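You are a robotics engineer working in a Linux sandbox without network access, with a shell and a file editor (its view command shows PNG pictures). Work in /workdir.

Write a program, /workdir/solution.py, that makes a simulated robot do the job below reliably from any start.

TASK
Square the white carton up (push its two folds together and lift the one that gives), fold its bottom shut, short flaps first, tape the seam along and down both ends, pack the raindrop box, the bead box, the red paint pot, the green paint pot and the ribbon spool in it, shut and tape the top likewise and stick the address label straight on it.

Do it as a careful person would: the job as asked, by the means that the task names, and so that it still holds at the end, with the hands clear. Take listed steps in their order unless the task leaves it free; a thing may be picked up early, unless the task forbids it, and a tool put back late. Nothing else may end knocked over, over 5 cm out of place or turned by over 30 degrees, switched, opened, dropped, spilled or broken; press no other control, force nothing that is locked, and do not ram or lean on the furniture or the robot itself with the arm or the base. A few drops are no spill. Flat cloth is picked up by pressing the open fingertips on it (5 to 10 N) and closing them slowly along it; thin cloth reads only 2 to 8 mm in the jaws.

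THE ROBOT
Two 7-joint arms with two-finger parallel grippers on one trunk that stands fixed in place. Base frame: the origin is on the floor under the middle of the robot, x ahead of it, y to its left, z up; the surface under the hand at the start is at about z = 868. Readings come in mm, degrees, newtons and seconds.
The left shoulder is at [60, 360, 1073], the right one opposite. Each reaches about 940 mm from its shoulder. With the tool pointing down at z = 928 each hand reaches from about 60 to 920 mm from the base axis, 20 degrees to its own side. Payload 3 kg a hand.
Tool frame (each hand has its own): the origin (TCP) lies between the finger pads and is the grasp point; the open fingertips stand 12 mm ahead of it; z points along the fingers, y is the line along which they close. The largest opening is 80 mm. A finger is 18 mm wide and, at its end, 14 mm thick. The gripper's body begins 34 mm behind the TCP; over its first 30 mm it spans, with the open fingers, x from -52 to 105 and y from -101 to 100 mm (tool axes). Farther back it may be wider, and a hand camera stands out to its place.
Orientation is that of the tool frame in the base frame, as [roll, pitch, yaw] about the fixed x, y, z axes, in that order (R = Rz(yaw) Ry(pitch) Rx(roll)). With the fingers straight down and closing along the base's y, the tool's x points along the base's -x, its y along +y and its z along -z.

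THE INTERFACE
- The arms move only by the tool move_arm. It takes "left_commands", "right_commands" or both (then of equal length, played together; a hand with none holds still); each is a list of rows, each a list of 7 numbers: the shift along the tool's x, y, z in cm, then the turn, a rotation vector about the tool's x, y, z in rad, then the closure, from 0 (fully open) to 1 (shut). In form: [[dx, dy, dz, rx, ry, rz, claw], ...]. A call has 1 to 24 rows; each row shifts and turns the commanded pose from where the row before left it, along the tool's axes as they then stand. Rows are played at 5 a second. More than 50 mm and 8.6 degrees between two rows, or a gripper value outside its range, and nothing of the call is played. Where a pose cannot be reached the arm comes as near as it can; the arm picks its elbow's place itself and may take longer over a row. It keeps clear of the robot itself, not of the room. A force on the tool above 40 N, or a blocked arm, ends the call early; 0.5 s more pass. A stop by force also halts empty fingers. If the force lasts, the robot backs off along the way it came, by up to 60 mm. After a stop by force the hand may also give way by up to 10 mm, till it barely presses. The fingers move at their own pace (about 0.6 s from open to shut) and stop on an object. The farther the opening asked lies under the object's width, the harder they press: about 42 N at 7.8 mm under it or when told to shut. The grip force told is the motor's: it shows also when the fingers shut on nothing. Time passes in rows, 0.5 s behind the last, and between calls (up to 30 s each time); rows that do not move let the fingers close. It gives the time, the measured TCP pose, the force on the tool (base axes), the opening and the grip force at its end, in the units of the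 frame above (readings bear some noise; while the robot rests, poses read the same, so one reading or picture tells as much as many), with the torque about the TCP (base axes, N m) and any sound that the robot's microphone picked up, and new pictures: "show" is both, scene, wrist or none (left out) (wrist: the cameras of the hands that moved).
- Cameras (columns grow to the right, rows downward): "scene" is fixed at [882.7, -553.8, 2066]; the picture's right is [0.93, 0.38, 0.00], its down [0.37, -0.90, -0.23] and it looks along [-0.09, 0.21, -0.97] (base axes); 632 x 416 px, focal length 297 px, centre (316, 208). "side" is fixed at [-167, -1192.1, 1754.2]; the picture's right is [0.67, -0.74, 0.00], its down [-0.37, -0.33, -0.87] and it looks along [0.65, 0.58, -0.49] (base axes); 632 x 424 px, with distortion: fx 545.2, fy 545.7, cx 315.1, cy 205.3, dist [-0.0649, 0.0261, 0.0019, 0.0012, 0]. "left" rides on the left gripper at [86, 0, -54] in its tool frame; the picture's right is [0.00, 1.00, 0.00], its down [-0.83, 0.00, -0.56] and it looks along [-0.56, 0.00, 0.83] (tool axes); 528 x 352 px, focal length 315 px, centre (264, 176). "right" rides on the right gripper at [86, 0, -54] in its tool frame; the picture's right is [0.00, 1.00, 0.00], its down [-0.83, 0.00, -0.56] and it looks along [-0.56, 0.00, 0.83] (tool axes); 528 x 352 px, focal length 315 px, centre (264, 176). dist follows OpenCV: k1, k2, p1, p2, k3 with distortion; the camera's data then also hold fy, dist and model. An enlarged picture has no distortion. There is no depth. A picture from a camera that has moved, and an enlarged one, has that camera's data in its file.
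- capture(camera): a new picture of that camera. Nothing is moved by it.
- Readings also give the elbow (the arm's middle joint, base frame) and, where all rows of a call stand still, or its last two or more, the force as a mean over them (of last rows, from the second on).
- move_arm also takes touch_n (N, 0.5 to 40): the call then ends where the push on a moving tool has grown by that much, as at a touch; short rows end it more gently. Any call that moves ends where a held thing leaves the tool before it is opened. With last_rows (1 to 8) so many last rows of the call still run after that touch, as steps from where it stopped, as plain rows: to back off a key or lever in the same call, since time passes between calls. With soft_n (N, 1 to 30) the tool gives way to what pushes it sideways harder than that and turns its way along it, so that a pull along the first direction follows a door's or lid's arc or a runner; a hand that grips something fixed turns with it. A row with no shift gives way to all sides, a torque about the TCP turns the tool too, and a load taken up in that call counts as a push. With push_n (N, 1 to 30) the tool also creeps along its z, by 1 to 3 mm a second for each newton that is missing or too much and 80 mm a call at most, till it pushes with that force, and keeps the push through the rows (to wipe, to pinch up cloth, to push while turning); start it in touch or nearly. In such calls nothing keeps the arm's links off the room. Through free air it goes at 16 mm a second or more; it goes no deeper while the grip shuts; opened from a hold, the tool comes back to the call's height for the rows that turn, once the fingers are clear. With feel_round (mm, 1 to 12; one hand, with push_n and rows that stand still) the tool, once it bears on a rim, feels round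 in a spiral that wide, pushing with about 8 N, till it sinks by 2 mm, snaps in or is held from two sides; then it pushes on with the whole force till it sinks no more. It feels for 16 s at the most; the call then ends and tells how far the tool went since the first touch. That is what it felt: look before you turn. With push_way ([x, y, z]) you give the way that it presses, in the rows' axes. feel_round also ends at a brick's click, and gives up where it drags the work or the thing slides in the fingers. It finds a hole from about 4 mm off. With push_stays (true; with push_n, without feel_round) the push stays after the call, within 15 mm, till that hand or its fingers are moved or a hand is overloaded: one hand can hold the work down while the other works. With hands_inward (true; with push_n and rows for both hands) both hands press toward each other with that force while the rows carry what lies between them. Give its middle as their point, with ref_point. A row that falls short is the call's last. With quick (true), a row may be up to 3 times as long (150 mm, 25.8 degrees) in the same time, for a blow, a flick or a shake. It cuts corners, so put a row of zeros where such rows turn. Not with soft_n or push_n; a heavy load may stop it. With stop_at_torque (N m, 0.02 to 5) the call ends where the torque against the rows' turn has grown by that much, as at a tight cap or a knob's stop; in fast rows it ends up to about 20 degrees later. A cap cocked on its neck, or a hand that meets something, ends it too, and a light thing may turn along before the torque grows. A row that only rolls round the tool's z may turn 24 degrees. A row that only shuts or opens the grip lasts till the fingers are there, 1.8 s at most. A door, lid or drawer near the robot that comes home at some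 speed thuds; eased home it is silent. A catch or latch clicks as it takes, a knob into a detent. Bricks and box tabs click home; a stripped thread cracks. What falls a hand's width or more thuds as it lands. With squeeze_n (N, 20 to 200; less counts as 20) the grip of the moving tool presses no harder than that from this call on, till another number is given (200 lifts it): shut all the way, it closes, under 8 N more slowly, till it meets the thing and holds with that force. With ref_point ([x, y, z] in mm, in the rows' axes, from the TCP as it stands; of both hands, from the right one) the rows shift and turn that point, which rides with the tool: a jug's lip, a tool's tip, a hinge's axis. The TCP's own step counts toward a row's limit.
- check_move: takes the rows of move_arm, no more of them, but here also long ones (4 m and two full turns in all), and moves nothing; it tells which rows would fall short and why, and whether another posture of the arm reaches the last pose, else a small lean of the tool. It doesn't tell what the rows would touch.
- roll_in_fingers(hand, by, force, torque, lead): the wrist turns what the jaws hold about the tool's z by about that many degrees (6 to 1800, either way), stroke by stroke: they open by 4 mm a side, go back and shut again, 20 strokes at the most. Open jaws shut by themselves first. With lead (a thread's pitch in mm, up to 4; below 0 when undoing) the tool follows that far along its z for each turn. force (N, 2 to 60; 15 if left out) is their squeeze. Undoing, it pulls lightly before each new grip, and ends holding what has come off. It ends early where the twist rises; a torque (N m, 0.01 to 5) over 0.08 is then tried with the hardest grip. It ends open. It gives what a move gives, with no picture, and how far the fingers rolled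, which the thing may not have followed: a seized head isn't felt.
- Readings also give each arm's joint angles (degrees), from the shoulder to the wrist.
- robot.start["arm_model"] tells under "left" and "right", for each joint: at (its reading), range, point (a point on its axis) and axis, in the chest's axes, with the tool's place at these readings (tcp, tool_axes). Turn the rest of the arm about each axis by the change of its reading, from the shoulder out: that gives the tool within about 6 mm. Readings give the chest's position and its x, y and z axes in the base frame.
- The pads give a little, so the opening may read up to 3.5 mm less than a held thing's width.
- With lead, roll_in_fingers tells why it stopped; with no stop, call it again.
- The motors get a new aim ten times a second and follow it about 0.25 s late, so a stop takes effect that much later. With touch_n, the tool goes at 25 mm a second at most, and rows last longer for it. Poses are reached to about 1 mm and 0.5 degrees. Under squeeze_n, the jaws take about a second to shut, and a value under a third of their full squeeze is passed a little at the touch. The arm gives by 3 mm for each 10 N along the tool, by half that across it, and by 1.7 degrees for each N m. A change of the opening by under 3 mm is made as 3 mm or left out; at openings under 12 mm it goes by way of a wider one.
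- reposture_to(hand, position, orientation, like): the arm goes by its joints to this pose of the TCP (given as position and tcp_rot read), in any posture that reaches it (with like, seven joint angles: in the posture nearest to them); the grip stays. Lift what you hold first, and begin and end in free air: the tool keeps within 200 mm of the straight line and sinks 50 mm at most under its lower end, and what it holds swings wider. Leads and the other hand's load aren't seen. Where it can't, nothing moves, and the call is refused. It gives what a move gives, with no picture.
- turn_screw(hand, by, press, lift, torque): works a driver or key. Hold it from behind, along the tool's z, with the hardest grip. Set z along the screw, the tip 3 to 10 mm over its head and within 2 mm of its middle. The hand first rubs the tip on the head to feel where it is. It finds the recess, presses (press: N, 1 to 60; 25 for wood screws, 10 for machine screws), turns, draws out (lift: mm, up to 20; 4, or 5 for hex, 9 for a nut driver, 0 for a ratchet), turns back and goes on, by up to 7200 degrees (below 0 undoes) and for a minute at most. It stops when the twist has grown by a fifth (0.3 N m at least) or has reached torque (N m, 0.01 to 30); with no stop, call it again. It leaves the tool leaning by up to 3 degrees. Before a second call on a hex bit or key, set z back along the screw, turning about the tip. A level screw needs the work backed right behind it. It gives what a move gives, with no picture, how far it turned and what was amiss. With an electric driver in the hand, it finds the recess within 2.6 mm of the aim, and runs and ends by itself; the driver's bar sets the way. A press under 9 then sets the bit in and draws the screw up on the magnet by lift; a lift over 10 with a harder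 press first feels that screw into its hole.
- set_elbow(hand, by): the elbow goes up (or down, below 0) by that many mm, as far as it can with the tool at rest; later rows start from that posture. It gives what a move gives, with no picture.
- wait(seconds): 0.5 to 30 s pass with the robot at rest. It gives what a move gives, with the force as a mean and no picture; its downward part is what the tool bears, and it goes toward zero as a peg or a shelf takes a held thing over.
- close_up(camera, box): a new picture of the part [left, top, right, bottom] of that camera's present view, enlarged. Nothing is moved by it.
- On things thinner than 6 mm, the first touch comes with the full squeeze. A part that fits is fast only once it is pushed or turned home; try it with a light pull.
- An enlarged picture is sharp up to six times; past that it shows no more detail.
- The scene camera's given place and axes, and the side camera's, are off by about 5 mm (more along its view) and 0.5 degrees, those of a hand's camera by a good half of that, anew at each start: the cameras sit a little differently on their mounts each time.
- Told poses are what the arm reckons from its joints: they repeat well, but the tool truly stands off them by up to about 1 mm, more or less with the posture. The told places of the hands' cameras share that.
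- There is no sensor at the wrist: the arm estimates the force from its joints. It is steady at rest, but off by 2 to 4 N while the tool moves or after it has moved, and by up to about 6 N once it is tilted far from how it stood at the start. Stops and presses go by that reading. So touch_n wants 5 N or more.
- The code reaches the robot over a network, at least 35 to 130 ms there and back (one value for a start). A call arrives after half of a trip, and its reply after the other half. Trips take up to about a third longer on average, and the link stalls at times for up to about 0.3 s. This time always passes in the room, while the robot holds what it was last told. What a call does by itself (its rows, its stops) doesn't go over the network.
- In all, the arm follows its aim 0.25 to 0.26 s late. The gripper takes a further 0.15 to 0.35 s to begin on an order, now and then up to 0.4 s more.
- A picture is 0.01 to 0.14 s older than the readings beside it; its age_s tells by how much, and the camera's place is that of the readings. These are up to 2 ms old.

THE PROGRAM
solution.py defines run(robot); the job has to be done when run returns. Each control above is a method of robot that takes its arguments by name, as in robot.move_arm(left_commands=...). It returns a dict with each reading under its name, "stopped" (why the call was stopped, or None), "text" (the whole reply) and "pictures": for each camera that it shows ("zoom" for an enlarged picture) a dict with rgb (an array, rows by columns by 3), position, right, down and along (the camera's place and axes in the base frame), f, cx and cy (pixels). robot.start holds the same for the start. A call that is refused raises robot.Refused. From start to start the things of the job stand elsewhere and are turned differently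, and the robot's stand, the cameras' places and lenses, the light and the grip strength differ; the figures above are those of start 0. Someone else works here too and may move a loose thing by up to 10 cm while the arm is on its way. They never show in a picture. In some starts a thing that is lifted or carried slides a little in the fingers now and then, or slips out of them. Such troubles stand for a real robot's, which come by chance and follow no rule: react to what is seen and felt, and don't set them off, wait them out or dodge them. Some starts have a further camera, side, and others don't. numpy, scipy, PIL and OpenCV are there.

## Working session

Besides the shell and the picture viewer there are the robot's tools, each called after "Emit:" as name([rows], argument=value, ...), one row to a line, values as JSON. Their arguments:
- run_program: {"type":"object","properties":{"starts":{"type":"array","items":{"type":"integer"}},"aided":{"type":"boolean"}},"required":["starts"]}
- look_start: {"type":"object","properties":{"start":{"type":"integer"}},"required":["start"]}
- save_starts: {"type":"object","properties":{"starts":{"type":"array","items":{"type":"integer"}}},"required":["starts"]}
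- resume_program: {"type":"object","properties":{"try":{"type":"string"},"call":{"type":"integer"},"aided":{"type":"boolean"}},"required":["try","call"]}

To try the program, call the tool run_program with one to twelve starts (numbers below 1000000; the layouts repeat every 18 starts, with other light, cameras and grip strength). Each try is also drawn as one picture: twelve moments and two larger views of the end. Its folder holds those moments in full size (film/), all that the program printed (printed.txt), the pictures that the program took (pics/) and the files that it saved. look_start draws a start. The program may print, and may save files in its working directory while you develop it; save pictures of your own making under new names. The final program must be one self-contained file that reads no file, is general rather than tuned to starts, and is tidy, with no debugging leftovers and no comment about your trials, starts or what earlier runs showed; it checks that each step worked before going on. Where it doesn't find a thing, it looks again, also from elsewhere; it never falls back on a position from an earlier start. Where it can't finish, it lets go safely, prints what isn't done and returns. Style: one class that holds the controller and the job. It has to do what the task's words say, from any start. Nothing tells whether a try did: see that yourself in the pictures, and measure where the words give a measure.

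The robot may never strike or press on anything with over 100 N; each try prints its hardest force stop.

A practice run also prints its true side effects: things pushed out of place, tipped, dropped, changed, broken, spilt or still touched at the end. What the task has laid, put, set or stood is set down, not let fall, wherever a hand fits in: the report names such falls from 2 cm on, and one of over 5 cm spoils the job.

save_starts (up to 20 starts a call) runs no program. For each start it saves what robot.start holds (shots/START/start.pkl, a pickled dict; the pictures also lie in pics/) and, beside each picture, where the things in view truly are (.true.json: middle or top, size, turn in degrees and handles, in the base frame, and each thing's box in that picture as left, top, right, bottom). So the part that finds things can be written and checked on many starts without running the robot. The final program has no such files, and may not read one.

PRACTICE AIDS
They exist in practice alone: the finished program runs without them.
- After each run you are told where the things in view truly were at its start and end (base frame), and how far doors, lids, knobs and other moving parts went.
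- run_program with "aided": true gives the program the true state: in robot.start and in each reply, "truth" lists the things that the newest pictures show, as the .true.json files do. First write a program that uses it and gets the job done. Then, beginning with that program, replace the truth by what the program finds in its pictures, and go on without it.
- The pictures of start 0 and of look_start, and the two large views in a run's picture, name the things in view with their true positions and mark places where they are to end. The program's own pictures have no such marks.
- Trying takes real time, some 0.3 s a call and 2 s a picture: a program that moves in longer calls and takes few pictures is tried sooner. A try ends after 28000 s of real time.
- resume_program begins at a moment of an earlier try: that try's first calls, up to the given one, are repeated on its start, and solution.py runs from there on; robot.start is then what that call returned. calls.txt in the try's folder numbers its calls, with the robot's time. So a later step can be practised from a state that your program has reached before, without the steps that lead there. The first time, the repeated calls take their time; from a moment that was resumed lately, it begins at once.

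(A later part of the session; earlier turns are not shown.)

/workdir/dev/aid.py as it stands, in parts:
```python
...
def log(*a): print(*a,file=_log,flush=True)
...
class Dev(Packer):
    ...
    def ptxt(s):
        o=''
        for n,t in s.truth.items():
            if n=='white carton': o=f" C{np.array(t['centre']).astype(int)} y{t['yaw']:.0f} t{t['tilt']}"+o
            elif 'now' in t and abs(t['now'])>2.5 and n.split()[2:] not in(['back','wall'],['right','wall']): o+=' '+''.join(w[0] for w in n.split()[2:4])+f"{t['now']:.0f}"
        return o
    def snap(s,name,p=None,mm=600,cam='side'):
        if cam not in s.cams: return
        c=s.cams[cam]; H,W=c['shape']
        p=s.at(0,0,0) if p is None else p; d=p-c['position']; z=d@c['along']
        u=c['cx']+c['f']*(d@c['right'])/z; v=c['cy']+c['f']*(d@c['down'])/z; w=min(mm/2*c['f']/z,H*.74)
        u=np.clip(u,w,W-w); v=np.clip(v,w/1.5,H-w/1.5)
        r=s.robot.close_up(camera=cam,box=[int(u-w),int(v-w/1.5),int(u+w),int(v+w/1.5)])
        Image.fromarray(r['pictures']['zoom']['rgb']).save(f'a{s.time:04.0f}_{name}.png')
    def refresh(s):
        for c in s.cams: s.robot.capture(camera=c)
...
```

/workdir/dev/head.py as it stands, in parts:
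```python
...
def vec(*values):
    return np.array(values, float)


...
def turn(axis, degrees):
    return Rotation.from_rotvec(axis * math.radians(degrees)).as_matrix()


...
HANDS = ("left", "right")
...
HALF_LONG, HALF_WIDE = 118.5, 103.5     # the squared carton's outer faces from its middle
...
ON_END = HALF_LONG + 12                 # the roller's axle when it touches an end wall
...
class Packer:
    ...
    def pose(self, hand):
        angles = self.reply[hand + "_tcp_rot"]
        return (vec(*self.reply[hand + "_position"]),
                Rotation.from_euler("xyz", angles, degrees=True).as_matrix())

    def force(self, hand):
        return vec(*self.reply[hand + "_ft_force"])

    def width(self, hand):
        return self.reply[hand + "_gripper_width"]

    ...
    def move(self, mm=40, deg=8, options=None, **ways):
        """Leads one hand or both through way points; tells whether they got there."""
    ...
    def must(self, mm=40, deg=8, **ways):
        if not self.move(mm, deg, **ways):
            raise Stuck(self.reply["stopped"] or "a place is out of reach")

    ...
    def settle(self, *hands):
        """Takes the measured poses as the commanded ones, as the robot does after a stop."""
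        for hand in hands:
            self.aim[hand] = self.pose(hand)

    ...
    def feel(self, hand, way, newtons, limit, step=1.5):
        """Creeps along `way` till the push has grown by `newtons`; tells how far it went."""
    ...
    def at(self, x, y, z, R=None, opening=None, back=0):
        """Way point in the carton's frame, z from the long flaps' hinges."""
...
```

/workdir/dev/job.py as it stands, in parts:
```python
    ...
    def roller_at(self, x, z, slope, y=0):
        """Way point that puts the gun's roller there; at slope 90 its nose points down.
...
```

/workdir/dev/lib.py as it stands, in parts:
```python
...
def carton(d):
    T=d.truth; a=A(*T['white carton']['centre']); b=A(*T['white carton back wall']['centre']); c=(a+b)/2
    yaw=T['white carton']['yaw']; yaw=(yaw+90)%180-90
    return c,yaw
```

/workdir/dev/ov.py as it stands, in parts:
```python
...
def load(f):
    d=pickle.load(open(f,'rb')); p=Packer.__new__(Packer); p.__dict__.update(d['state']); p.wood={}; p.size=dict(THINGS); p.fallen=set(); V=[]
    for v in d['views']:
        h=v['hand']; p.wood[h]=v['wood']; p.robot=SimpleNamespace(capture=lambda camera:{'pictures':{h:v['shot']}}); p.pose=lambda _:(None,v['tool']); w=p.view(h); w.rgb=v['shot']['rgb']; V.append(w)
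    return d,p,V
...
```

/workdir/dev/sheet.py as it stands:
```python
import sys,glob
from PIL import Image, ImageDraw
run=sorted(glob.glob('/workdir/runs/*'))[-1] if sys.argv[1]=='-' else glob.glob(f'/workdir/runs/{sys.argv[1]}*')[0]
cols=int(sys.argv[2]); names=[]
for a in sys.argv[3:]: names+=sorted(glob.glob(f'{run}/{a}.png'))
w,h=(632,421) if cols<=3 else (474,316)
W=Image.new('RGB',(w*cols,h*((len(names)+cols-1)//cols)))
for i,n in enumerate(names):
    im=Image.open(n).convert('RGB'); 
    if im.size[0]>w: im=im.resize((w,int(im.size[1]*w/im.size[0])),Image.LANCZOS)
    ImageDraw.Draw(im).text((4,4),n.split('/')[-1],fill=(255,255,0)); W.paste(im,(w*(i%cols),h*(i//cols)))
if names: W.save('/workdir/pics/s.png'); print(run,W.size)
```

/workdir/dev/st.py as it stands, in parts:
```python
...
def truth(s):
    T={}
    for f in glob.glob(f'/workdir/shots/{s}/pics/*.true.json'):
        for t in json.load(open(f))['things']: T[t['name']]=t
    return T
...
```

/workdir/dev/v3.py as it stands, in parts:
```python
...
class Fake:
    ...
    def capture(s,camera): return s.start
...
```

View /workdir/pics/s.png

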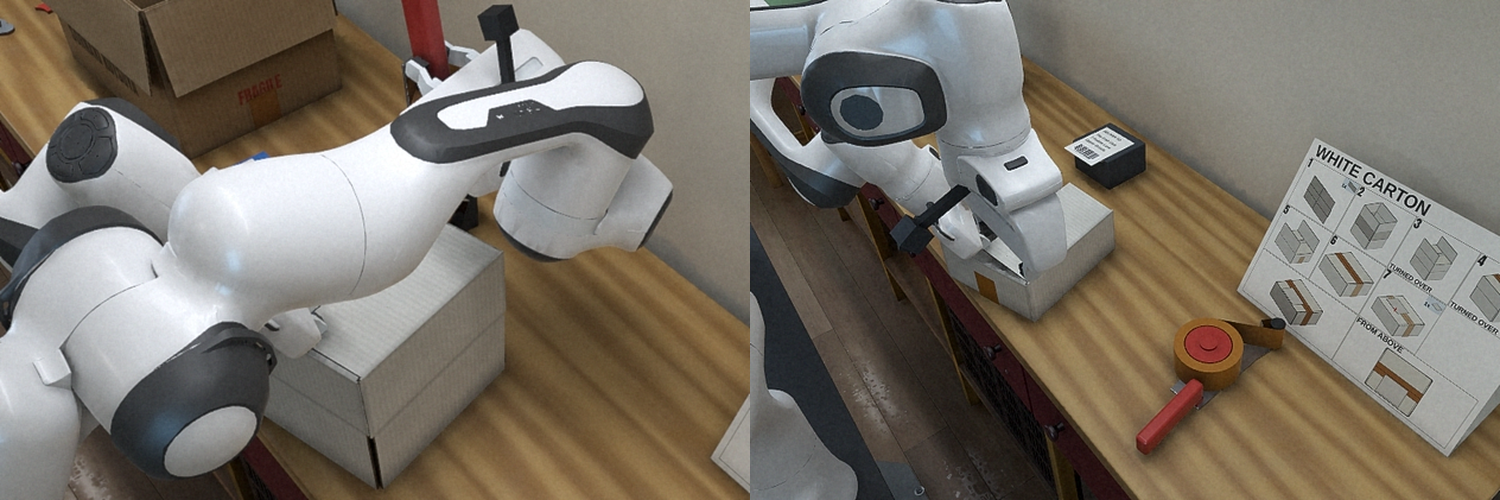

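```bash
cd /workdir/dev; awk '$2>=503 && $2<=507' ../runs/085_start1009/calls.txt; cat > x.py <<'EOF'
# x.py RUN STAGE BODYFILE : experiment build; the state of STAGE is loaded, then exp(s) runs (for resume_program at any later call)
import sys,glob,base64,py_compile
run=glob.glob(f'/workdir/runs/{sys.argv[1]}'+('' if '_' in sys.argv[1] else '*'))[0]
state=base64.b64encode(open(f'{run}/state_{sys.argv[2]}.pkl','rb').read()).decode()
src=''.join(open(f).read() for f in ('head.py','job.py','job2.py','see.py','aid.py'))+open(sys.argv[3]).read()
src+=f'''
def run(robot):
    s=Dev(robot); s.__dict__.update(pickle.loads(base64.b64decode({state!r}))); s.reply=robot.wait(seconds=.5); s.settle(*HANDS)
    s.opening={{h:(0 if s.reply[h+"_grip_force"]>5 else s.width(h)) for h in HANDS}}
    try: exp(s)
    except Stuck as e: log('STUCK',e)
'''
open('../solution.py','w').write(src); py_compile.compile('../solution.py',doraise=True)
EOF
cat > e20.py <<'EOF'
def exp(s):
    log('grip',s.reply['right_grip_force'],s.reply['left_grip_force'],s.reply['right_ft_torque'],s.force('right'))
    def show(tag):
        M=turn(Z,s.carton[1]); p=s.pose('right')[0]-s.roller_at(ON_END,-58,90)[0]
        log('##',tag,'x',round((M.T@p)[0],1),'F',M.T@s.force('right'),'T',np.round(M.T@vec(*s.reply['right_ft_torque'])*10,1),'w',s.width('right'),s.reply['right_grip_force'],s.heard,s.reply['stopped'])
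    s.must(mm=10,right=[s.roller_at(ON_END+9,-58,91)]*3); show('free')
    for n in (4,5,6,7,8):
        s.move(mm=5,options={'touch_n':n},right=[s.roller_at(ON_END-16,-58,91)]); show(f'touch {n}')
        s.must(mm=10,right=[s.roller_at(ON_END+9,-58,91)]*8); show('back')
    s.snap('x',None,500)
    s.must(mm=10,right=[s.roller_at(ON_END+9,-28,91)]); show('up')
    s.snap('y',None,500)
EOF
python3 x.py 085_start1009 tape e20.py
```

```text
299 504.0 s move_arm
300 504.8 s move_arm
301 505.6 s move_arm
302 506.5 s move_arm
```

Emit:
resume_program(try="085_start1009", call=300, aided=true)

```text
start 1009: the program ran to its end; ended at 530 s after 15 calls; force stops 0; side effects: order carton back bottom is still touched; order carton front bottom is still touched; order gun is still touched; picture: runs/086_start1009/film.png
truly, at the start (base frame, mm): white carton middle [610.0, -237.0, 870.0], turned -89.0 degrees; raindrop box middle [635.0, 225.0, 884.0], turned -89.0 degrees; white carton inside top [571.0, -238.0, 971.0], turned -89.0 degrees; bead box middle [565.0, 88.0, 885.0], turned 86.0 degrees; red paint pot middle [813.0, -142.0, 890.0], turned -177.0 degrees; green paint pot middle [663.0, 37.0, 890.0], turned 67.0 degrees; ribbon spool middle [628.0, -52.0, 881.0], turned -79.0 degrees; address label middle [765.0, 21.0, 943.0], turned -98.0 degrees; label feeder middle [787.0, 18.0, 905.0], turned -98.0 degrees; white carton left bottom flap middle [518.0, -224.0, 877.0], turned to 0.0 degrees (shut 90.0, open 0.0); white carton back bottom flap middle [518.0, -439.0, 881.0], turned to 0.0 degrees (shut 90.0, open 0.0); white carton front bottom flap middle [514.0, -239.0, 870.0], turned to 0.0 degrees (shut 90.0, open 0.0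); white carton right bottom flap middle [523.0, -454.0, 873.0], turned to -0.0 degrees (shut 90.0, open 0.0); white carton left wall middle [610.0, -222.0, 877.0], turned to 2.0 degrees (shut 90.0, open 0.0); white carton back wall middle [615.0, -437.0, 881.0], turned to 178.0 degrees (shut 90.0, open 0.0); open cardboard box middle [717.0, 528.0, 988.0], turned -87.0 degrees
truly, at the end (base frame, mm): white carton middle [541.0, -112.0, 1014.0], turned -165.0 degrees; raindrop box middle [635.0, 225.0, 884.0], turned -89.0 degrees; white carton inside top [567.0, -211.0, 1054.0], turned -165.0 degrees; bead box middle [565.0, 88.0, 885.0], turned 86.0 degrees; red paint pot middle [468.0, 149.0, 890.0], turned -137.0 degrees; green paint pot middle [663.0, 37.0, 890.0], turned 67.0 degrees; ribbon spool middle [462.0, 60.0, 881.0], turned -100.0 degrees; address label middle [765.0, 21.0, 943.0], turned -98.0 degrees; white carton right bottom flap middle [503.0, -228.0, 1057.0], turned to 89.7 degrees (shut 90.0, open 0.0); white carton right wall middle [453.0, -241.0, 1014.0], turned to 89.6 degrees (shut 90.0, open 0.0); red tape gun middle [753.0, -158.0, 1163.0], turned -153.0 degrees; white carton front bottom flap middle [554.0, -161.0, 1063.0], turned to 87.1 degrees (shut 90.0, open 0.0); white carton back bottom flap middle [579.0, -261.0, 1062.0], turned to 87.4 degrees (shut 90.0, open 0.0); white carton back wall middle [592.0, -310.0, 1014.0], turned to 90.4 degrees (shut 90.0, open 0.0); white carton left bottom flap middle [631.0, -194.0, 1057.0], turned to 89.6 degrees (shut 90.0, open 0.0); white carton right top flap middle [453.0, -240.0, 922.0], turned to -0.0 degrees (shut 90.0, open 0.0)
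truly, parts that move: white carton left bottom flap turns from 90 (shut) to 0 (open) degrees: 0 at the start, -0.1 to 107.2 on the way, 89.6 at the end; white carton back bottom flap turns from 90 (shut) to 0 (open) degrees: 0 at the start, -22 to 90.2 on the way, 87.4 at the end; white carton front bottom flap turns from 90 (shut) to 0 (open) degrees: 0 at the start, -23.3 to 90.2 on the way, 87.1 at the end; white carton right bottom flap turns from 90 (shut) to 0 (open) degrees: -0 at the start, -0.1 to 106.7 on the way, 89.7 at the end; white carton left wall turns from 90 (shut) to 0 (open) degrees: 2 at the start, 2 to 104.1 on the way, 89.6 at the end; white carton back wall turns from 90 (shut) to 0 (open) degrees: 178 at the start, 75.9 to 178 on the way, 90.4 at the end; white carton left top flap turns from 90 (shut) to 0 (open) degrees: 0 at the start, 0 to 0 on the way, 0 at the end; white carton front top flap turns from 90 (shut) to 0 (open) degrees: 0 at the start, -0.6 to 1.2 on the way, 0.4 at the end
```

```bash
cd /workdir/runs; d=$(ls -d * | tail -1); echo $d; grep '##\|grip\|STUCK' $d/log.txt | cut -c1-200
```

```text
086_start1009
grip 20.4 0.0 [0.09, 0.13, 0.07] [-1.1  0.7 -3.7]
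## free x 11.9 F [-1.4  2.  -5.7] T [ 3.3  0.7 -0.1] w 21.9 19.8  None
## touch 4 x 0.6 F [-1.7  1.5 -5.5] T [ 3.  -0.5 -1.5] w 21.9 20.1  stopped in row 4 (right hand): the force on the tool changed by as much as was asked; the commanded pose now lies on the row's line,
## back x 12.2 F [-2.9  1.7 -4.3] T [ 1.8  1.6 -1.7] w 21.9 19.9  None
## touch 5 x -4.8 F [-0.1  0.4 -4.4] T [ 0.8 -3.6 -0.8] w 22.4 19.7  stopped in row 5 (right hand): the force on the tool changed by as much as was asked; the commanded pose now lies on the row's line
## back x 11.5 F [-1.6  1.7 -5.5] T [3.1 0.8 0.2] w 21.9 20.7  None
## touch 6 x -12.6 F [ 3.1  1.8 -4.5] T [ 2.5 -6.5  1.9] w 23.3 19.7  None
## back x 11.2 F [-3.6  0.6 -6.4] T [ 2.6  0.9 -2.1] w 21.9 19.9  None
## touch 7 x -13.2 F [ 2.4  1.2 -5.4] T [ 2.5 -5.9  0. ] w 23.5 19.6  None
## back x 10.9 F [-1.8  1.4 -5.4] T [ 2.4  0.7 -0.8] w 21.9 20.0  None
## touch 8 x -12.9 F [ 2.3 -0.6 -5.3] T [ 2.7 -4.9 -0.2] w 23.5 20.0  None
## back x 11.5 F [-1.8  0.6 -5.4] T [1.5 1.  0.1] w 21.9 19.6  None
## up x 12.3 F [-0.5  0.4 -5.5] T [ 2.1 -0.4  1. ] w 21.9 19.5  None
```

```bash
cd /workdir/dev; python3 sheet.py 086 2 'a*'; ls ../runs/086*/ ../runs/086*/pics | head -30; python3 - <<'EOF'
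import pickle,glob,json
for f in sorted(glob.glob('/workdir/runs/086*/pics/*.true.json'))[-1:]:
    for t in json.load(open(f)):
        print(t)
EOF
sed -n '/== tape/,$p' ../runs/085_start1009/log.txt | grep 'SEE carton' | head -2; grep 'SEE carton' ../runs/085_start1009/log.txt | head -6
```

```text
/workdir/runs/086_start1009 (1264, 421)
../runs/086_start1009/:
a0528_x.png
a0530_y.png
calls.txt
film
film.png
log.txt
pics
printed.txt
solution.py

../runs/086_start1009/pics:
358_zoom.json
358_zoom.png
360_zoom.json
360_zoom.png
SEE carton 2 [-0.1  1.4  0.4] (array([ 568.5, -206.3]), 14.4)
SEE carton 2 [-0.3  0.7 -0.4] (array([ 568.3, -207. ]), 13.6)
SEE carton 2 [-0.7  4.  -0.1] (array([ 536. , -195.5]), 87.9)
SEE carton 2 [-2.5  0.1  0.5] (array([ 567.9, -195.8]), 11.5)
SEE carton 2 [-3.2 -0.5 -0.4] (array([ 566.6, -196.6]), 12.6)
SEE carton 2 [-2.3  1.1 -0. ] (array([ 570. , -206.1]), 15.0)
SEE carton 2 [-0.1  1.4  0.4] (array([ 568.5, -206.3]), 14.4)
SEE carton 2 [-0.3  0.7 -0.4] (array([ 568.3, -207. ]), 13.6)
```

View /workdir/pics/s.png

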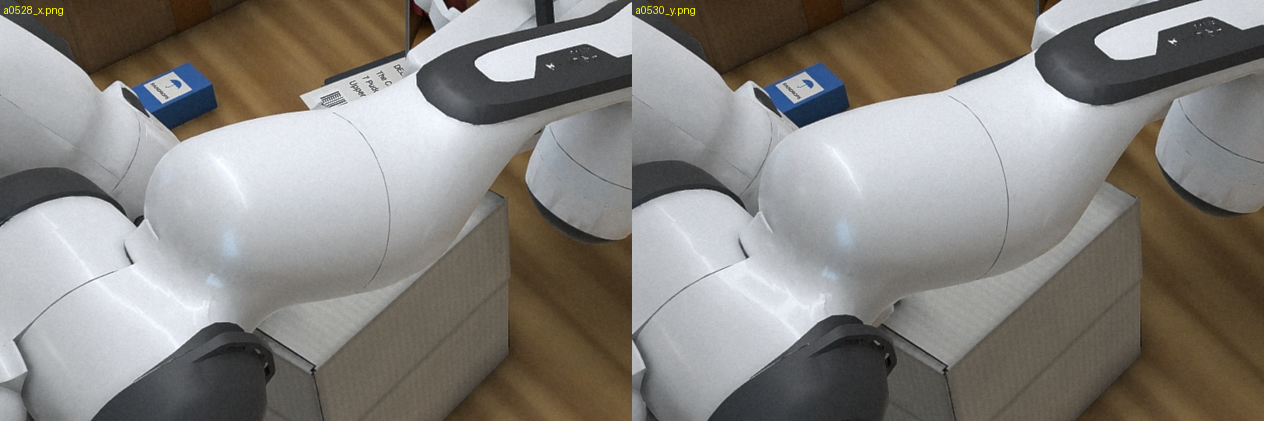

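```bash
cd /workdir/dev; cat > e20.py <<'EOF'
def exp(s):
    M=turn(Z,s.carton[1])
    def show(tag):
        p=s.pose('right')[0]-s.roller_at(ON_END,-58,90)[0]
        log('##',tag,'x',round((M.T@p)[0],1),'F',M.T@s.force('right'),'w',s.width('right'),s.heard,str(s.reply['stopped'])[:20])
    def gun(tag):
        s.refresh(); s.robot.capture(camera='right'); t=s.truth['red tape gun']
        log('##',tag,{k:v for k,v in t.items() if k not in('name','box')},'centre',M.T@(vec(*t['centre'])-s.at(0,0,0)),'tcp',M.T@(s.pose('right')[0]-s.at(0,0,0)))
        s.snap(tag,s.at(130,0,0),350,'scene')
    s.must(mm=10,right=[s.roller_at(ON_END+9,-58,91)]*3); show('free'); gun('free')
    s.must(mm=5,right=[s.roller_at(ON_END-8,-58,94)]); show('in'); gun('in')
    s.must(mm=8,right=[s.roller_at(ON_END-14,-25,97)]); show('up'); gun('up')
    s.must(mm=8,right=[s.roller_at(ON_END-19,0,99)]); show('top'); gun('top')
EOF
python3 x.py 085_start1009 tape e20.py
```

```text
(no output)
```

Emit:
resume_program(try="085_start1009", call=300, aided=true)

```text
start 1009: the program ran to its end; ended at 514 s after 21 calls; force stops 0; side effects: order carton back bottom is still touched; order carton front bottom is still touched; order gun is still touched; picture: runs/087_start1009/film.png
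truly, at the start (base frame, mm): white carton middle [610.0, -237.0, 870.0], turned -89.0 degrees; raindrop box middle [635.0, 225.0, 884.0], turned -89.0 degrees; white carton inside top [571.0, -238.0, 971.0], turned -89.0 degrees; bead box middle [565.0, 88.0, 885.0], turned 86.0 degrees; red paint pot middle [813.0, -142.0, 890.0], turned -177.0 degrees; green paint pot middle [663.0, 37.0, 890.0], turned 67.0 degrees; ribbon spool middle [628.0, -52.0, 881.0], turned -79.0 degrees; address label middle [765.0, 21.0, 943.0], turned -98.0 degrees; label feeder middle [787.0, 18.0, 905.0], turned -98.0 degrees; white carton left bottom flap middle [518.0, -224.0, 877.0], turned to 0.0 degrees (shut 90.0, open 0.0); white carton back bottom flap middle [518.0, -439.0, 881.0], turned to 0.0 degrees (shut 90.0, open 0.0); white carton front bottom flap middle [514.0, -239.0, 870.0], turned to 0.0 degrees (shut 90.0, open 0.0); white carton right bottom flap middle [523.0, -454.0, 873.0], turned to -0.0 degrees (shut 90.0, open 0.0); white carton left wall middle [610.0, -222.0, 877.0], turned to 2.0 degrees (shut 90.0, open 0.0); white carton back wall middle [615.0, -437.0, 881.0], turned to 178.0 degrees (shut 90.0, open 0.0); open cardboard box middle [717.0, 528.0, 988.0], turned -87.0 degrees
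truly, at the end (base frame, mm): white carton middle [544.0, -111.0, 1014.0], turned -165.0 degrees; raindrop box middle [635.0, 225.0, 884.0], turned -89.0 degrees; white carton inside top [570.0, -209.0, 1054.0], turned -165.0 degrees; bead box middle [565.0, 88.0, 885.0], turned 86.0 degrees; red paint pot middle [468.0, 149.0, 890.0], turned -137.0 degrees; green paint pot middle [663.0, 37.0, 890.0], turned 67.0 degrees; ribbon spool middle [462.0, 60.0, 881.0], turned -100.0 degrees; address label middle [765.0, 21.0, 943.0], turned -98.0 degrees; white carton right bottom flap middle [505.0, -226.0, 1056.0], turned to 90.0 degrees (shut 90.0, open 0.0); red tape gun middle [751.0, -161.0, 1191.0], turned -143.0 degrees; white carton right wall middle [456.0, -239.0, 1014.0], turned to 89.6 degrees (shut 90.0, open 0.0); white carton front bottom flap middle [557.0, -160.0, 1060.0], turned to 90.2 degrees (shut 90.0, open 0.0); white carton back bottom flap middle [581.0, -259.0, 1060.0], turned to 90.2 degrees (shut 90.0, open 0.0); white carton back wall middle [594.0, -308.0, 1014.0], turned to 90.4 degrees (shut 90.0, open 0.0); white carton left bottom flap middle [633.0, -192.0, 1056.0], turned to 90.0 degrees (shut 90.0, open 0.0); white carton right top flap middle [456.0, -239.0, 922.0], turned to -0.0 degrees (shut 90.0, open 0.0)
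truly, parts that move: white carton left bottom flap turns from 90 (shut) to 0 (open) degrees: 0 at the start, 0 to 90 on the way, 90 at the end; white carton back bottom flap turns from 90 (shut) to 0 (open) degrees: 0 at the start, 0 to 90.2 on the way, 90.2 at the end; white carton front bottom flap turns from 90 (shut) to 0 (open) degrees: 0 at the start, 0 to 90.2 on the way, 90.2 at the end; white carton right bottom flap turns from 90 (shut) to 0 (open) degrees: -0 at the start, -0 to 90 on the way, 90 at the end; white carton left wall turns from 90 (shut) to 0 (open) degrees: 2 at the start, 2 to 2 on the way, 2 at the end; white carton back wall turns from 90 (shut) to 0 (open) degrees: 178 at the start, 90.4 to 178 on the way, 90.4 at the end; white carton right wall turns from 90 (shut) to 0 (open) degrees: 89.6 at the start, 89.6 to 89.6 on the way, 89.6 at the end; white carton right top flap turns from 90 (shut) to 0 (open) degrees: -0 at the start, -0 to -0 on the way, -0 at the end
```

```bash
cd /workdir/runs; d=$(ls -d * | tail -1); echo $d; grep '##\|grip\|STUCK' $d/log.txt | cut -c1-500; cd ../dev; python3 sheet.py - 2 'a*'
```

```text
087_start1009
## free x 11.9 F [-1.1  1.8 -5.8] w 21.9  None
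## free {'centre': [754.0, -159.0, 1141.0], 'size': [307.0, 125.0, 58.0], 'yaw': -117.0, 'tilt': 89, 'foot_top_z': [986.0, 1296.0], 'handles': [[738.0, -161.0, 1235.0]]} centre [189.9  -2.   81. ] tcp [173.4  -1.2 123.3]
## in x 5.3 F [ 1.1  1.4 -5. ] w 22.4  None
## in {'centre': [748.0, -161.0, 1139.0], 'size': [307.0, 125.0, 58.0], 'yaw': -127.0, 'tilt': 89, 'foot_top_z': [984.0, 1295.0], 'handles': [[733.0, -163.0, 1233.0]]} centre [183.6  -2.3  79. ] tcp [166.8  -1.3 121.8]
## up x 8.5 F [ 1.6  0.9 -5. ] w 23.0  None
## up {'centre': [750.0, -161.0, 1169.0], 'size': [307.0, 125.0, 58.0], 'yaw': -142.0, 'tilt': 89, 'foot_top_z': [1012.0, 1325.0], 'handles': [[736.0, -162.0, 1263.0]]} centre [185.5  -2.9 109. ] tcp [170.   -1.5 151.9]
## top x 9.7 F [ 0.4  0.5 -6.1] w 23.6  None
## top {'centre': [751.0, -161.0, 1191.0], 'size': [307.0, 125.0, 58.0], 'yaw': -143.0, 'tilt': 89, 'foot_top_z': [1034.0, 1348.0], 'handles': [[738.0, -162.0, 1285.0]]} centre [186.5  -3.1 131. ] tcp [171.2  -1.6 174.7]
/workdir/runs/087_start1009 (1264, 842)
```

View /workdir/pics/s.png

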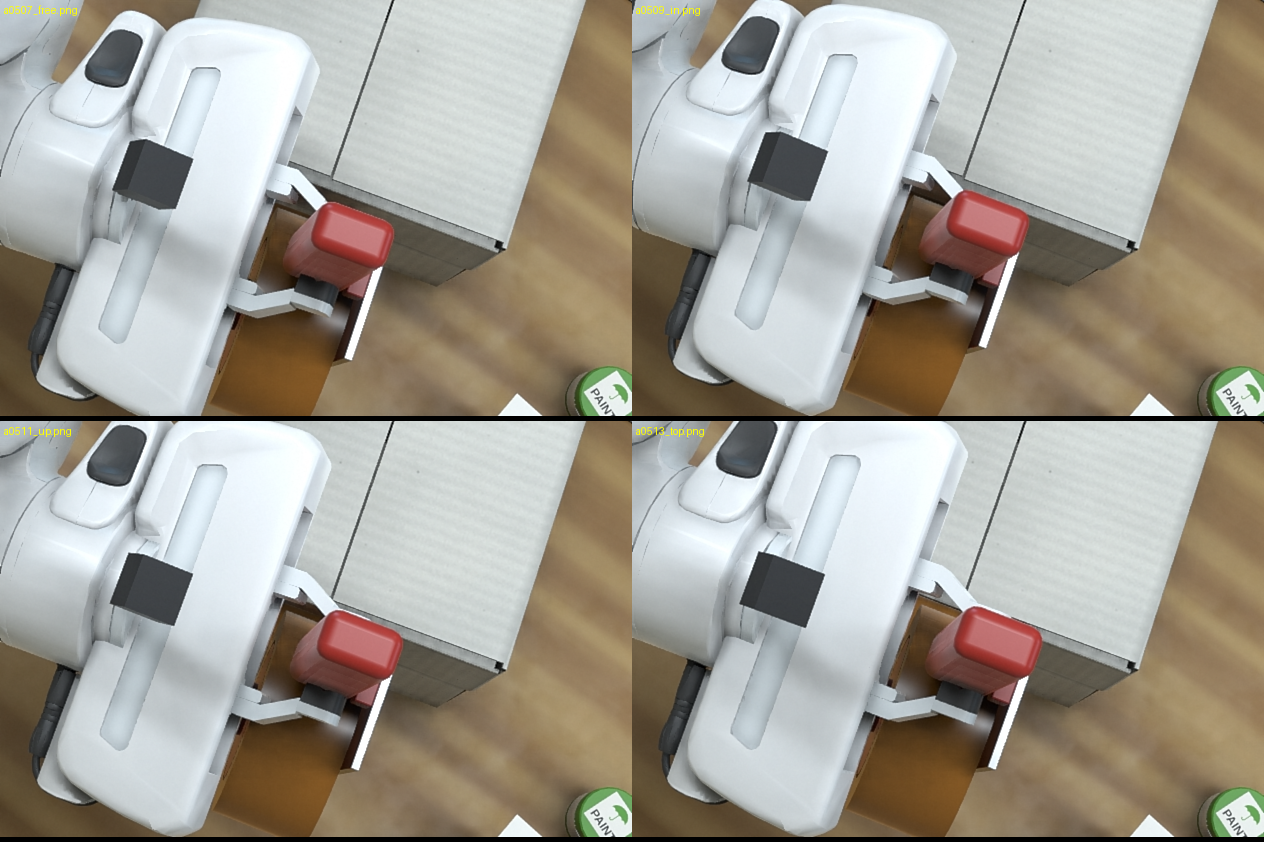

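```bash
cd /workdir/dev; cat > e20.py <<'EOF'
def exp(s):
    M=turn(Z,s.carton[1])
    def show(tag):
        p=s.pose('right')[0]-s.roller_at(ON_END,-58,90)[0]
        log('##',tag,'x',round((M.T@p)[0],1),'F',M.T@s.force('right'),'w',s.width('right'),s.heard,str(s.reply['stopped'])[:20],s.ptxt()[:24]); s.heard=''
    s.must(mm=10,right=[s.roller_at(ON_END+9,-58,91)]*3); show('free')
    for off,lead in ((6,6),(10,8),(15,10),(25,15),(30,19)):
        s.must(mm=10,right=[s.roller_at(ON_END+off,-58,91)]*4)
        s.must(mm=50,right=[s.roller_at(ON_END-lead,-58,91+lead/4)]); show(f'jab {off} {lead}')
        s.must(mm=10,right=[s.roller_at(ON_END+8,-58,91),s.roller_at(ON_END+8,-35,91)]); h=s.heard; show('up')
        if h: break
    s.snap('x',s.at(130,0,0),350,'scene')
    for z in (-35,-15,-2):
        s.must(mm=10,right=[s.roller_at(ON_END+off,z,91)]*4)
        s.must(mm=50,right=[s.roller_at(ON_END-lead,z,91+lead/4)]); show(f'jab at {z}')
    s.must(mm=10,right=[s.roller_at(ON_END+8,0,91),s.roller_at(ON_END,20,86),s.roller_at(HALF_LONG-11,20,86)]); show('over')
    s.feel('right',-Z,7,16,step=1); show('top')
    s.must(mm=10,right=[(s.aim['right'][0]-M@X*120,)]); show('along')
    s.snap('y',s.at(130,0,0),350,'scene')
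EOF
python3 x.py 085_start1009 tape e20.py
```

```text
(no output)
```

Emit:
resume_program(try="085_start1009", call=300, aided=true)

```text
start 1009: the program ran to its end; ended at 557 s after 43 calls; force stops 0; side effects: order carton back bottom is still touched; order carton front bottom is still touched; order gun is still touched; picture: runs/088_start1009/film.png
truly, at the start (base frame, mm): white carton middle [610.0, -237.0, 870.0], turned -89.0 degrees; raindrop box middle [635.0, 225.0, 884.0], turned -89.0 degrees; white carton inside top [571.0, -238.0, 971.0], turned -89.0 degrees; bead box middle [565.0, 88.0, 885.0], turned 86.0 degrees; red paint pot middle [813.0, -142.0, 890.0], turned -177.0 degrees; green paint pot middle [663.0, 37.0, 890.0], turned 67.0 degrees; ribbon spool middle [628.0, -52.0, 881.0], turned -79.0 degrees; address label middle [765.0, 21.0, 943.0], turned -98.0 degrees; label feeder middle [787.0, 18.0, 905.0], turned -98.0 degrees; white carton left bottom flap middle [518.0, -224.0, 877.0], turned to 0.0 degrees (shut 90.0, open 0.0); white carton back bottom flap middle [518.0, -439.0, 881.0], turned to 0.0 degrees (shut 90.0, open 0.0); white carton front bottom flap middle [514.0, -239.0, 870.0], turned to 0.0 degrees (shut 90.0, open 0.0); white carton right bottom flap middle [523.0, -454.0, 873.0], turned to -0.0 degrees (shut 90.0, open 0.0); white carton left wall middle [610.0, -222.0, 877.0], turned to 2.0 degrees (shut 90.0, open 0.0); white carton back wall middle [615.0, -437.0, 881.0], turned to 178.0 degrees (shut 90.0, open 0.0); open cardboard box middle [717.0, 528.0, 988.0], turned -87.0 degrees
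truly, at the end (base frame, mm): white carton middle [544.0, -111.0, 1014.0], turned -165.0 degrees; raindrop box middle [635.0, 225.0, 884.0], turned -89.0 degrees; bead box middle [565.0, 88.0, 885.0], turned 86.0 degrees; red paint pot middle [468.0, 149.0, 890.0], turned -137.0 degrees; green paint pot middle [663.0, 37.0, 890.0], turned 67.0 degrees; ribbon spool middle [462.0, 60.0, 881.0], turned -100.0 degrees; address label middle [765.0, 21.0, 943.0], turned -98.0 degrees; white carton right bottom flap middle [505.0, -226.0, 1056.0], turned to 90.0 degrees (shut 90.0, open 0.0); white carton right wall middle [456.0, -239.0, 1014.0], turned to 89.6 degrees (shut 90.0, open 0.0); red tape gun middle [626.0, -188.0, 1215.0], turned 22.0 degrees; white carton front bottom flap middle [557.0, -160.0, 1060.0], turned to 90.3 degrees (shut 90.0, open 0.0); white carton back bottom flap middle [581.0, -259.0, 1060.0], turned to 90.2 degrees (shut 90.0, open 0.0); white carton back wall middle [594.0, -308.0, 1014.0], turned to 90.4 degrees (shut 90.0, open 0.0); white carton left bottom flap middle [633.0, -192.0, 1056.0], turned to 90.0 degrees (shut 90.0, open 0.0); white carton right top flap middle [456.0, -239.0, 922.0], turned to -0.0 degrees (shut 90.0, open 0.0); white carton back top flap middle [594.0, -307.0, 918.0], turned to 1.6 degrees (shut 90.0, open 0.0)
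truly, parts that move: white carton left bottom flap turns from 90 (shut) to 0 (open) degrees: 0 at the start, 0 to 90 on the way, 90 at the end; white carton back bottom flap turns from 90 (shut) to 0 (open) degrees: 0 at the start, 0 to 90.2 on the way, 90.2 at the end; white carton front bottom flap turns from 90 (shut) to 0 (open) degrees: 0 at the start, 0 to 90.3 on the way, 90.3 at the end; white carton right bottom flap turns from 90 (shut) to 0 (open) degrees: -0 at the start, -0 to 90 on the way, 90 at the end; white carton left wall turns from 90 (shut) to 0 (open) degrees: 2 at the start, 2 to 2 on the way, 2 at the end; white carton back wall turns from 90 (shut) to 0 (open) degrees: 178 at the start, 90.4 to 178 on the way, 90.4 at the end; white carton right wall turns from 90 (shut) to 0 (open) degrees: 89.6 at the start, 89.6 to 89.6 on the way, 89.6 at the end; white carton right top flap turns from 90 (shut) to 0 (open) degrees: -0 at the start, -0 to -0 on the way, -0 at the end
```

```bash
cd /workdir/runs; d=$(ls -d * | tail -1); echo $d; grep '##\|grip\|STUCK' $d/log.txt | cut -c1-500; cd ../dev; python3 sheet.py - 2 'a*'
```

```text
088_start1009
## free x 11.9 F [-1.4  2.  -5.7] w 21.9  None  C[ 544 -111 1014] y-165
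## jab 6 6 x 2.4 F [ 2.6  1.1 -5.5] w 22.3  None  C[ 544 -111 1014] y-165
## up x 11.7 F [-1.4  0.7 -5.5] w 21.9  None  C[ 544 -111 1014] y-165
## jab 10 8 x 2.1 F [ 2.4  1.5 -5. ] w 22.3  None  C[ 544 -111 1014] y-165
## up x 10.9 F [-1.4  1.  -5.3] w 21.9  None  C[ 544 -111 1014] y-165
## jab 15 10 x 1.9 F [ 1.5  0.1 -4.2] w 22.4  None  C[ 544 -111 1014] y-165
## up x 10.9 F [-1.6  0.4 -5.3] w 21.9  None  C[ 544 -111 1014] y-165
## jab 25 15 x 0.2 F [ 2.1  0.4 -4.5] w 23.3  None  C[ 544 -111 1015] y-165
## up x 11.4 F [-1.   1.2 -5.9] w 21.9  None  C[ 544 -111 1014] y-165
## jab 30 19 x -0.7 F [ 1.6  1.3 -5.5] w 23.6  None  C[ 544 -111 1014] y-165
## up x 11.4 F [-1.6  0.1 -4.4] w 21.9  None  C[ 544 -111 1014] y-165
## jab at -35 x -0.1 F [ 3.3  0.7 -5.8] w 23.6  None  C[ 544 -111 1014] y-165
## jab at -15 x -0.9 F [ 1.7  0.6 -6.3] w 23.6 rip None  C[ 544 -111 1015] y-165
## jab at -2 x 0.4 F [ 1.2  1.5 -4.7] w 23.6  None  C[ 544 -111 1014] y-165
## over x -35.2 F [ 2.9  1.6 -0.8] w 22.8 rip None  C[ 544 -111 1014] y-165
## top x -35.4 F [ 2.5  2.3 -3.2] w 23.6 rip None  C[ 544 -111 1014] y-165
## along x -156.2 F [-1.2  1.5  6.2] w 38.1  None  C[ 544 -111 1014] y-165
/workdir/runs/088_start1009 (1264, 421)
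```

View /workdir/pics/s.png

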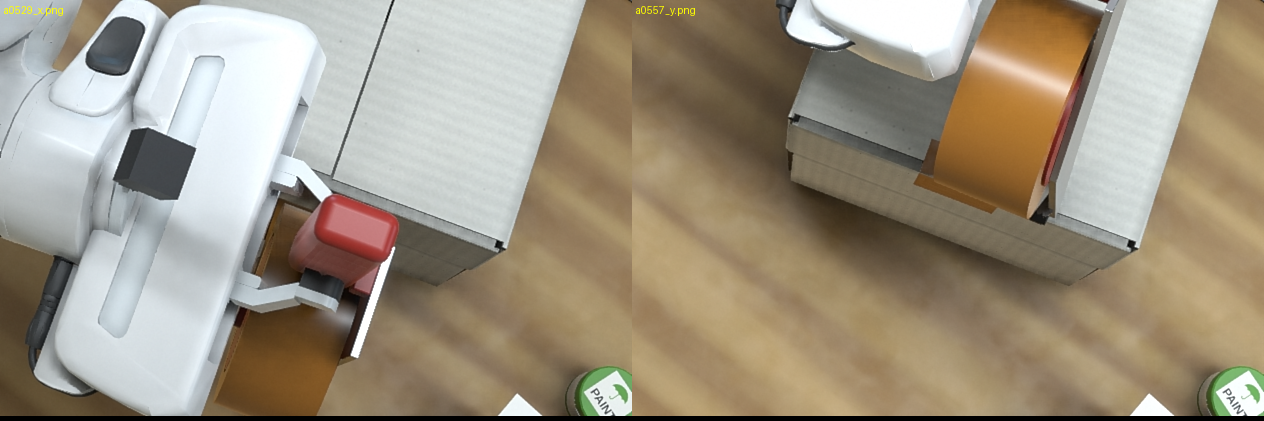

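```bash
cd /workdir/dev; cat > e20.py <<'EOF'
def exp(s):
    M=turn(Z,s.carton[1])
    def show(tag):
        p=s.pose('right')[0]-s.roller_at(ON_END,-58,90)[0]
        log('##',tag,'x',round((M.T@p)[0],1),'F',M.T@s.force('right'),'w',s.width('right'),s.heard,str(s.reply['stopped'])[:20],s.ptxt()[:24]); s.heard=''
    s.must(mm=10,right=[s.roller_at(ON_END+9,-58,91)]*3); show('free')
    for off,lead,z in ((6,6,-40),(10,8,-40),(15,10,-40),(20,12,-40),(25,15,-40),(30,19,-40),(30,19,-35)):
        s.must(mm=10,right=[s.roller_at(ON_END+off,z,91)]*4)
        s.must(mm=50,right=[s.roller_at(ON_END-lead,z,91+lead/4)]); show(f'jab {off} {lead} {z}')
        s.must(mm=10,right=[s.roller_at(ON_END+8,z,91),s.roller_at(ON_END+18,z+23,91)]); h=s.heard; show('up')
        if h: break
    s.must(mm=10,right=[s.roller_at(ON_END+8,z+23,91)])
    s.must(mm=10,right=[s.roller_at(ON_END+8,20,91),s.roller_at(ON_END-60,40,91)]); show('off')
    s.snap('y',s.at(130,0,0),350,'scene')
EOF
python3 x.py 085_start1009 tape e20.py
```

```text
(no output)
```

Emit:
resume_program(try="085_start1009", call=300, aided=true)

```text
start 1009: the program ran to its end; ended at 541 s after 26 calls; force stops 0; side effects: order carton back bottom is still touched; order carton front bottom is still touched; order gun is still touched; picture: runs/089_start1009/film.png
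truly, at the start (base frame, mm): white carton middle [610.0, -237.0, 870.0], turned -89.0 degrees; raindrop box middle [635.0, 225.0, 884.0], turned -89.0 degrees; white carton inside top [571.0, -238.0, 971.0], turned -89.0 degrees; bead box middle [565.0, 88.0, 885.0], turned 86.0 degrees; red paint pot middle [813.0, -142.0, 890.0], turned -177.0 degrees; green paint pot middle [663.0, 37.0, 890.0], turned 67.0 degrees; ribbon spool middle [628.0, -52.0, 881.0], turned -79.0 degrees; address label middle [765.0, 21.0, 943.0], turned -98.0 degrees; label feeder middle [787.0, 18.0, 905.0], turned -98.0 degrees; white carton left bottom flap middle [518.0, -224.0, 877.0], turned to 0.0 degrees (shut 90.0, open 0.0); white carton back bottom flap middle [518.0, -439.0, 881.0], turned to 0.0 degrees (shut 90.0, open 0.0); white carton front bottom flap middle [514.0, -239.0, 870.0], turned to 0.0 degrees (shut 90.0, open 0.0); white carton right bottom flap middle [523.0, -454.0, 873.0], turned to -0.0 degrees (shut 90.0, open 0.0); white carton left wall middle [610.0, -222.0, 877.0], turned to 2.0 degrees (shut 90.0, open 0.0); white carton back wall middle [615.0, -437.0, 881.0], turned to 178.0 degrees (shut 90.0, open 0.0); open cardboard box middle [717.0, 528.0, 988.0], turned -87.0 degrees
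truly, at the end (base frame, mm): white carton middle [544.0, -111.0, 1014.0], turned -165.0 degrees; raindrop box middle [635.0, 225.0, 884.0], turned -89.0 degrees; white carton inside top [570.0, -209.0, 1054.0], turned -165.0 degrees; bead box middle [565.0, 88.0, 885.0], turned 86.0 degrees; red paint pot middle [468.0, 149.0, 890.0], turned -137.0 degrees; green paint pot middle [663.0, 37.0, 890.0], turned 67.0 degrees; ribbon spool middle [462.0, 60.0, 881.0], turned -100.0 degrees; address label middle [765.0, 21.0, 943.0], turned -98.0 degrees; white carton right bottom flap middle [505.0, -226.0, 1056.0], turned to 90.0 degrees (shut 90.0, open 0.0); white carton right wall middle [456.0, -239.0, 1014.0], turned to 89.6 degrees (shut 90.0, open 0.0); red tape gun middle [687.0, -175.0, 1232.0], turned -138.0 degrees; white carton front bottom flap middle [557.0, -160.0, 1060.0], turned to 90.2 degrees (shut 90.0, open 0.0); white carton back bottom flap middle [581.0, -259.0, 1060.0], turned to 90.2 degrees (shut 90.0, open 0.0); white carton back wall middle [594.0, -308.0, 1014.0], turned to 90.4 degrees (shut 90.0, open 0.0); white carton left bottom flap middle [633.0, -192.0, 1056.0], turned to 90.0 degrees (shut 90.0, open 0.0); white carton right top flap middle [456.0, -239.0, 922.0], turned to -0.0 degrees (shut 90.0, open 0.0)
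truly, parts that move: white carton left bottom flap turns from 90 (shut) to 0 (open) degrees: 0 at the start, 0 to 90 on the way, 90 at the end; white carton back bottom flap turns from 90 (shut) to 0 (open) degrees: 0 at the start, 0 to 90.2 on the way, 90.2 at the end; white carton front bottom flap turns from 90 (shut) to 0 (open) degrees: 0 at the start, 0 to 90.2 on the way, 90.2 at the end; white carton right bottom flap turns from 90 (shut) to 0 (open) degrees: -0 at the start, -0 to 90 on the way, 90 at the end; white carton left wall turns from 90 (shut) to 0 (open) degrees: 2 at the start, 2 to 2 on the way, 2 at the end; white carton back wall turns from 90 (shut) to 0 (open) degrees: 178 at the start, 90.4 to 178 on the way, 90.4 at the end; white carton right wall turns from 90 (shut) to 0 (open) degrees: 89.6 at the start, 89.6 to 89.6 on the way, 89.6 at the end; white carton right top flap turns from 90 (shut) to 0 (open) degrees: -0 at the start, -0 to -0 on the way, -0 at the end
```

```bash
cd /workdir/runs; d=$(ls -d * | tail -1); echo $d; grep '##\|grip\|STUCK' $d/log.txt | cut -c1-500; cd ../dev; python3 sheet.py - 2 'a*'
```

```text
089_start1009
## free x 11.9 F [-1.4  2.  -5.7] w 21.9  None  C[ 544 -111 1014] y-165
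## jab 6 6 -40 x 2.6 F [ 2.1  1.2 -4.9] w 22.3  None  C[ 544 -111 1014] y-165
## up x 21.0 F [-2.5  0.9 -4.9] w 21.9  None  C[ 544 -111 1014] y-165
## jab 10 8 -40 x 1.8 F [ 2.7  2.2 -5. ] w 22.3 rip None  C[ 544 -111 1014] y-165
## up x 20.6 F [-1.4  1.9 -4.9] w 21.9  None  C[ 544 -111 1014] y-165
## jab 15 10 -40 x 1.0 F [ 2.2  1.7 -4.8] w 22.6  None  C[ 544 -111 1014] y-165
## up x 20.4 F [-2.1  0.3 -5. ] w 21.9  None  C[ 544 -111 1014] y-165
## jab 20 12 -40 x 0.2 F [ 2.4  0.8 -4.5] w 23.0  None  C[ 544 -111 1014] y-165
## up x 21.1 F [-1.   1.3 -5.7] w 21.9  None  C[ 544 -111 1014] y-165
## jab 25 15 -40 x -0.5 F [ 1.4 -0.2 -4.4] w 23.1  None  C[ 544 -111 1014] y-165
## up x 20.8 F [-1.5  0.3 -6.3] w 21.9  None  C[ 544 -111 1014] y-165
## jab 30 19 -40 x -1.3 F [ 1.4  0.9 -5.4] w 23.6  None  C[ 544 -111 1015] y-165
## up x 20.5 F [-1.8  0.5 -6.1] w 21.9  None  C[ 544 -111 1014] y-165
## jab 30 19 -35 x -0.5 F [ 2.6  1.5 -5. ] w 23.5  None  C[ 544 -111 1014] y-165
## up x 21.0 F [-2.   0.3 -4.2] w 21.9  None  C[ 544 -111 1014] y-165
## off x -56.7 F [-2.   2.2 -6.8] w 21.9  None  C[ 544 -111 1014] y-165
/workdir/runs/089_start1009 (1264, 421)
```

View /workdir/pics/s.png

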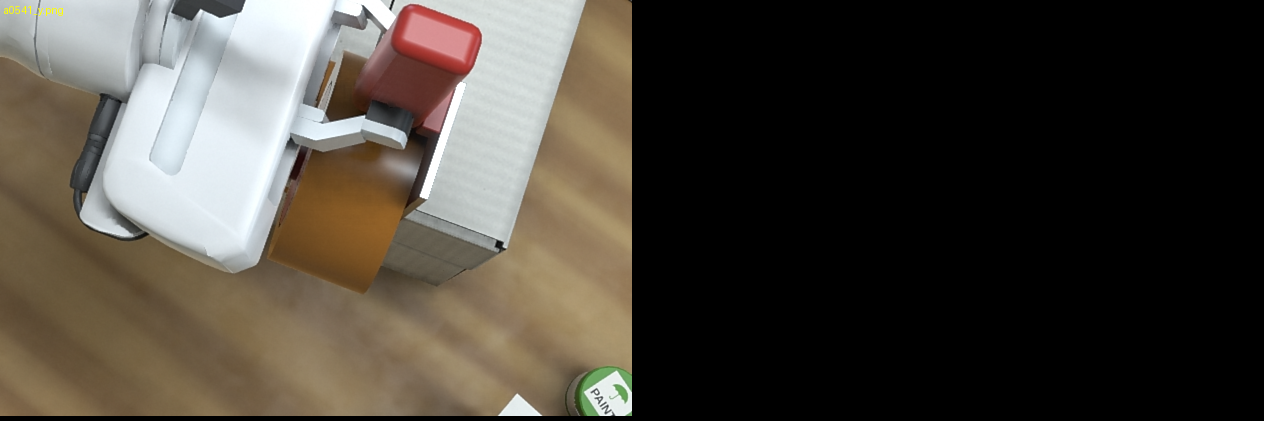

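```bash
cd /workdir/dev; cat > e20.py <<'EOF'
def exp(s):
    M=turn(Z,s.carton[1])
    def show(tag):
        p=s.pose('right')[0]-s.roller_at(ON_END,-58,90)[0]
        log('##',tag,'x',round((M.T@p)[0],1),'F',M.T@s.force('right'),'w',s.width('right'),s.heard,str(s.reply['stopped'])[:20],s.ptxt()[:24]); s.heard=''
    def peek(tag):
        s.must(mm=10,right=[s.roller_at(ON_END+12,0,90),s.roller_at(ON_END+10,26,72)]); show('off')
        s.must(mm=25,deg=5,right=[s.roller_at(70,30,65,y=-150)]); show('aside')
        s.snap(tag,s.at(130,0,-30),300,'scene')
        s.must(mm=25,deg=5,right=[s.roller_at(ON_END+10,26,72),s.roller_at(ON_END+10,0,78),s.roller_at(ON_END+10,-58,84),s.roller_at(ON_END+9,-58,90)])
    s.must(mm=10,right=[s.roller_at(ON_END+6,-58,91)]*3); show('free')
    s.must(mm=50,right=[s.roller_at(ON_END-6,-58,92)]); show('jab')
    s.must(mm=50,right=[s.roller_at(ON_END+8,-58,92)]); show('back')
    peek('jab58')
    s.must(mm=10,right=[s.roller_at(ON_END+6,-58,91)]*3); show('free')
    s.must(mm=50,right=[s.roller_at(ON_END-l,z,91+l/4) for l,z in ((4,-58),(7,-45),(10,-30),(13,-15),(16,0))]); show('roll')
    peek('roll')
EOF
python3 x.py 085_start1009 tape e20.py
```

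```text
(no output)
```

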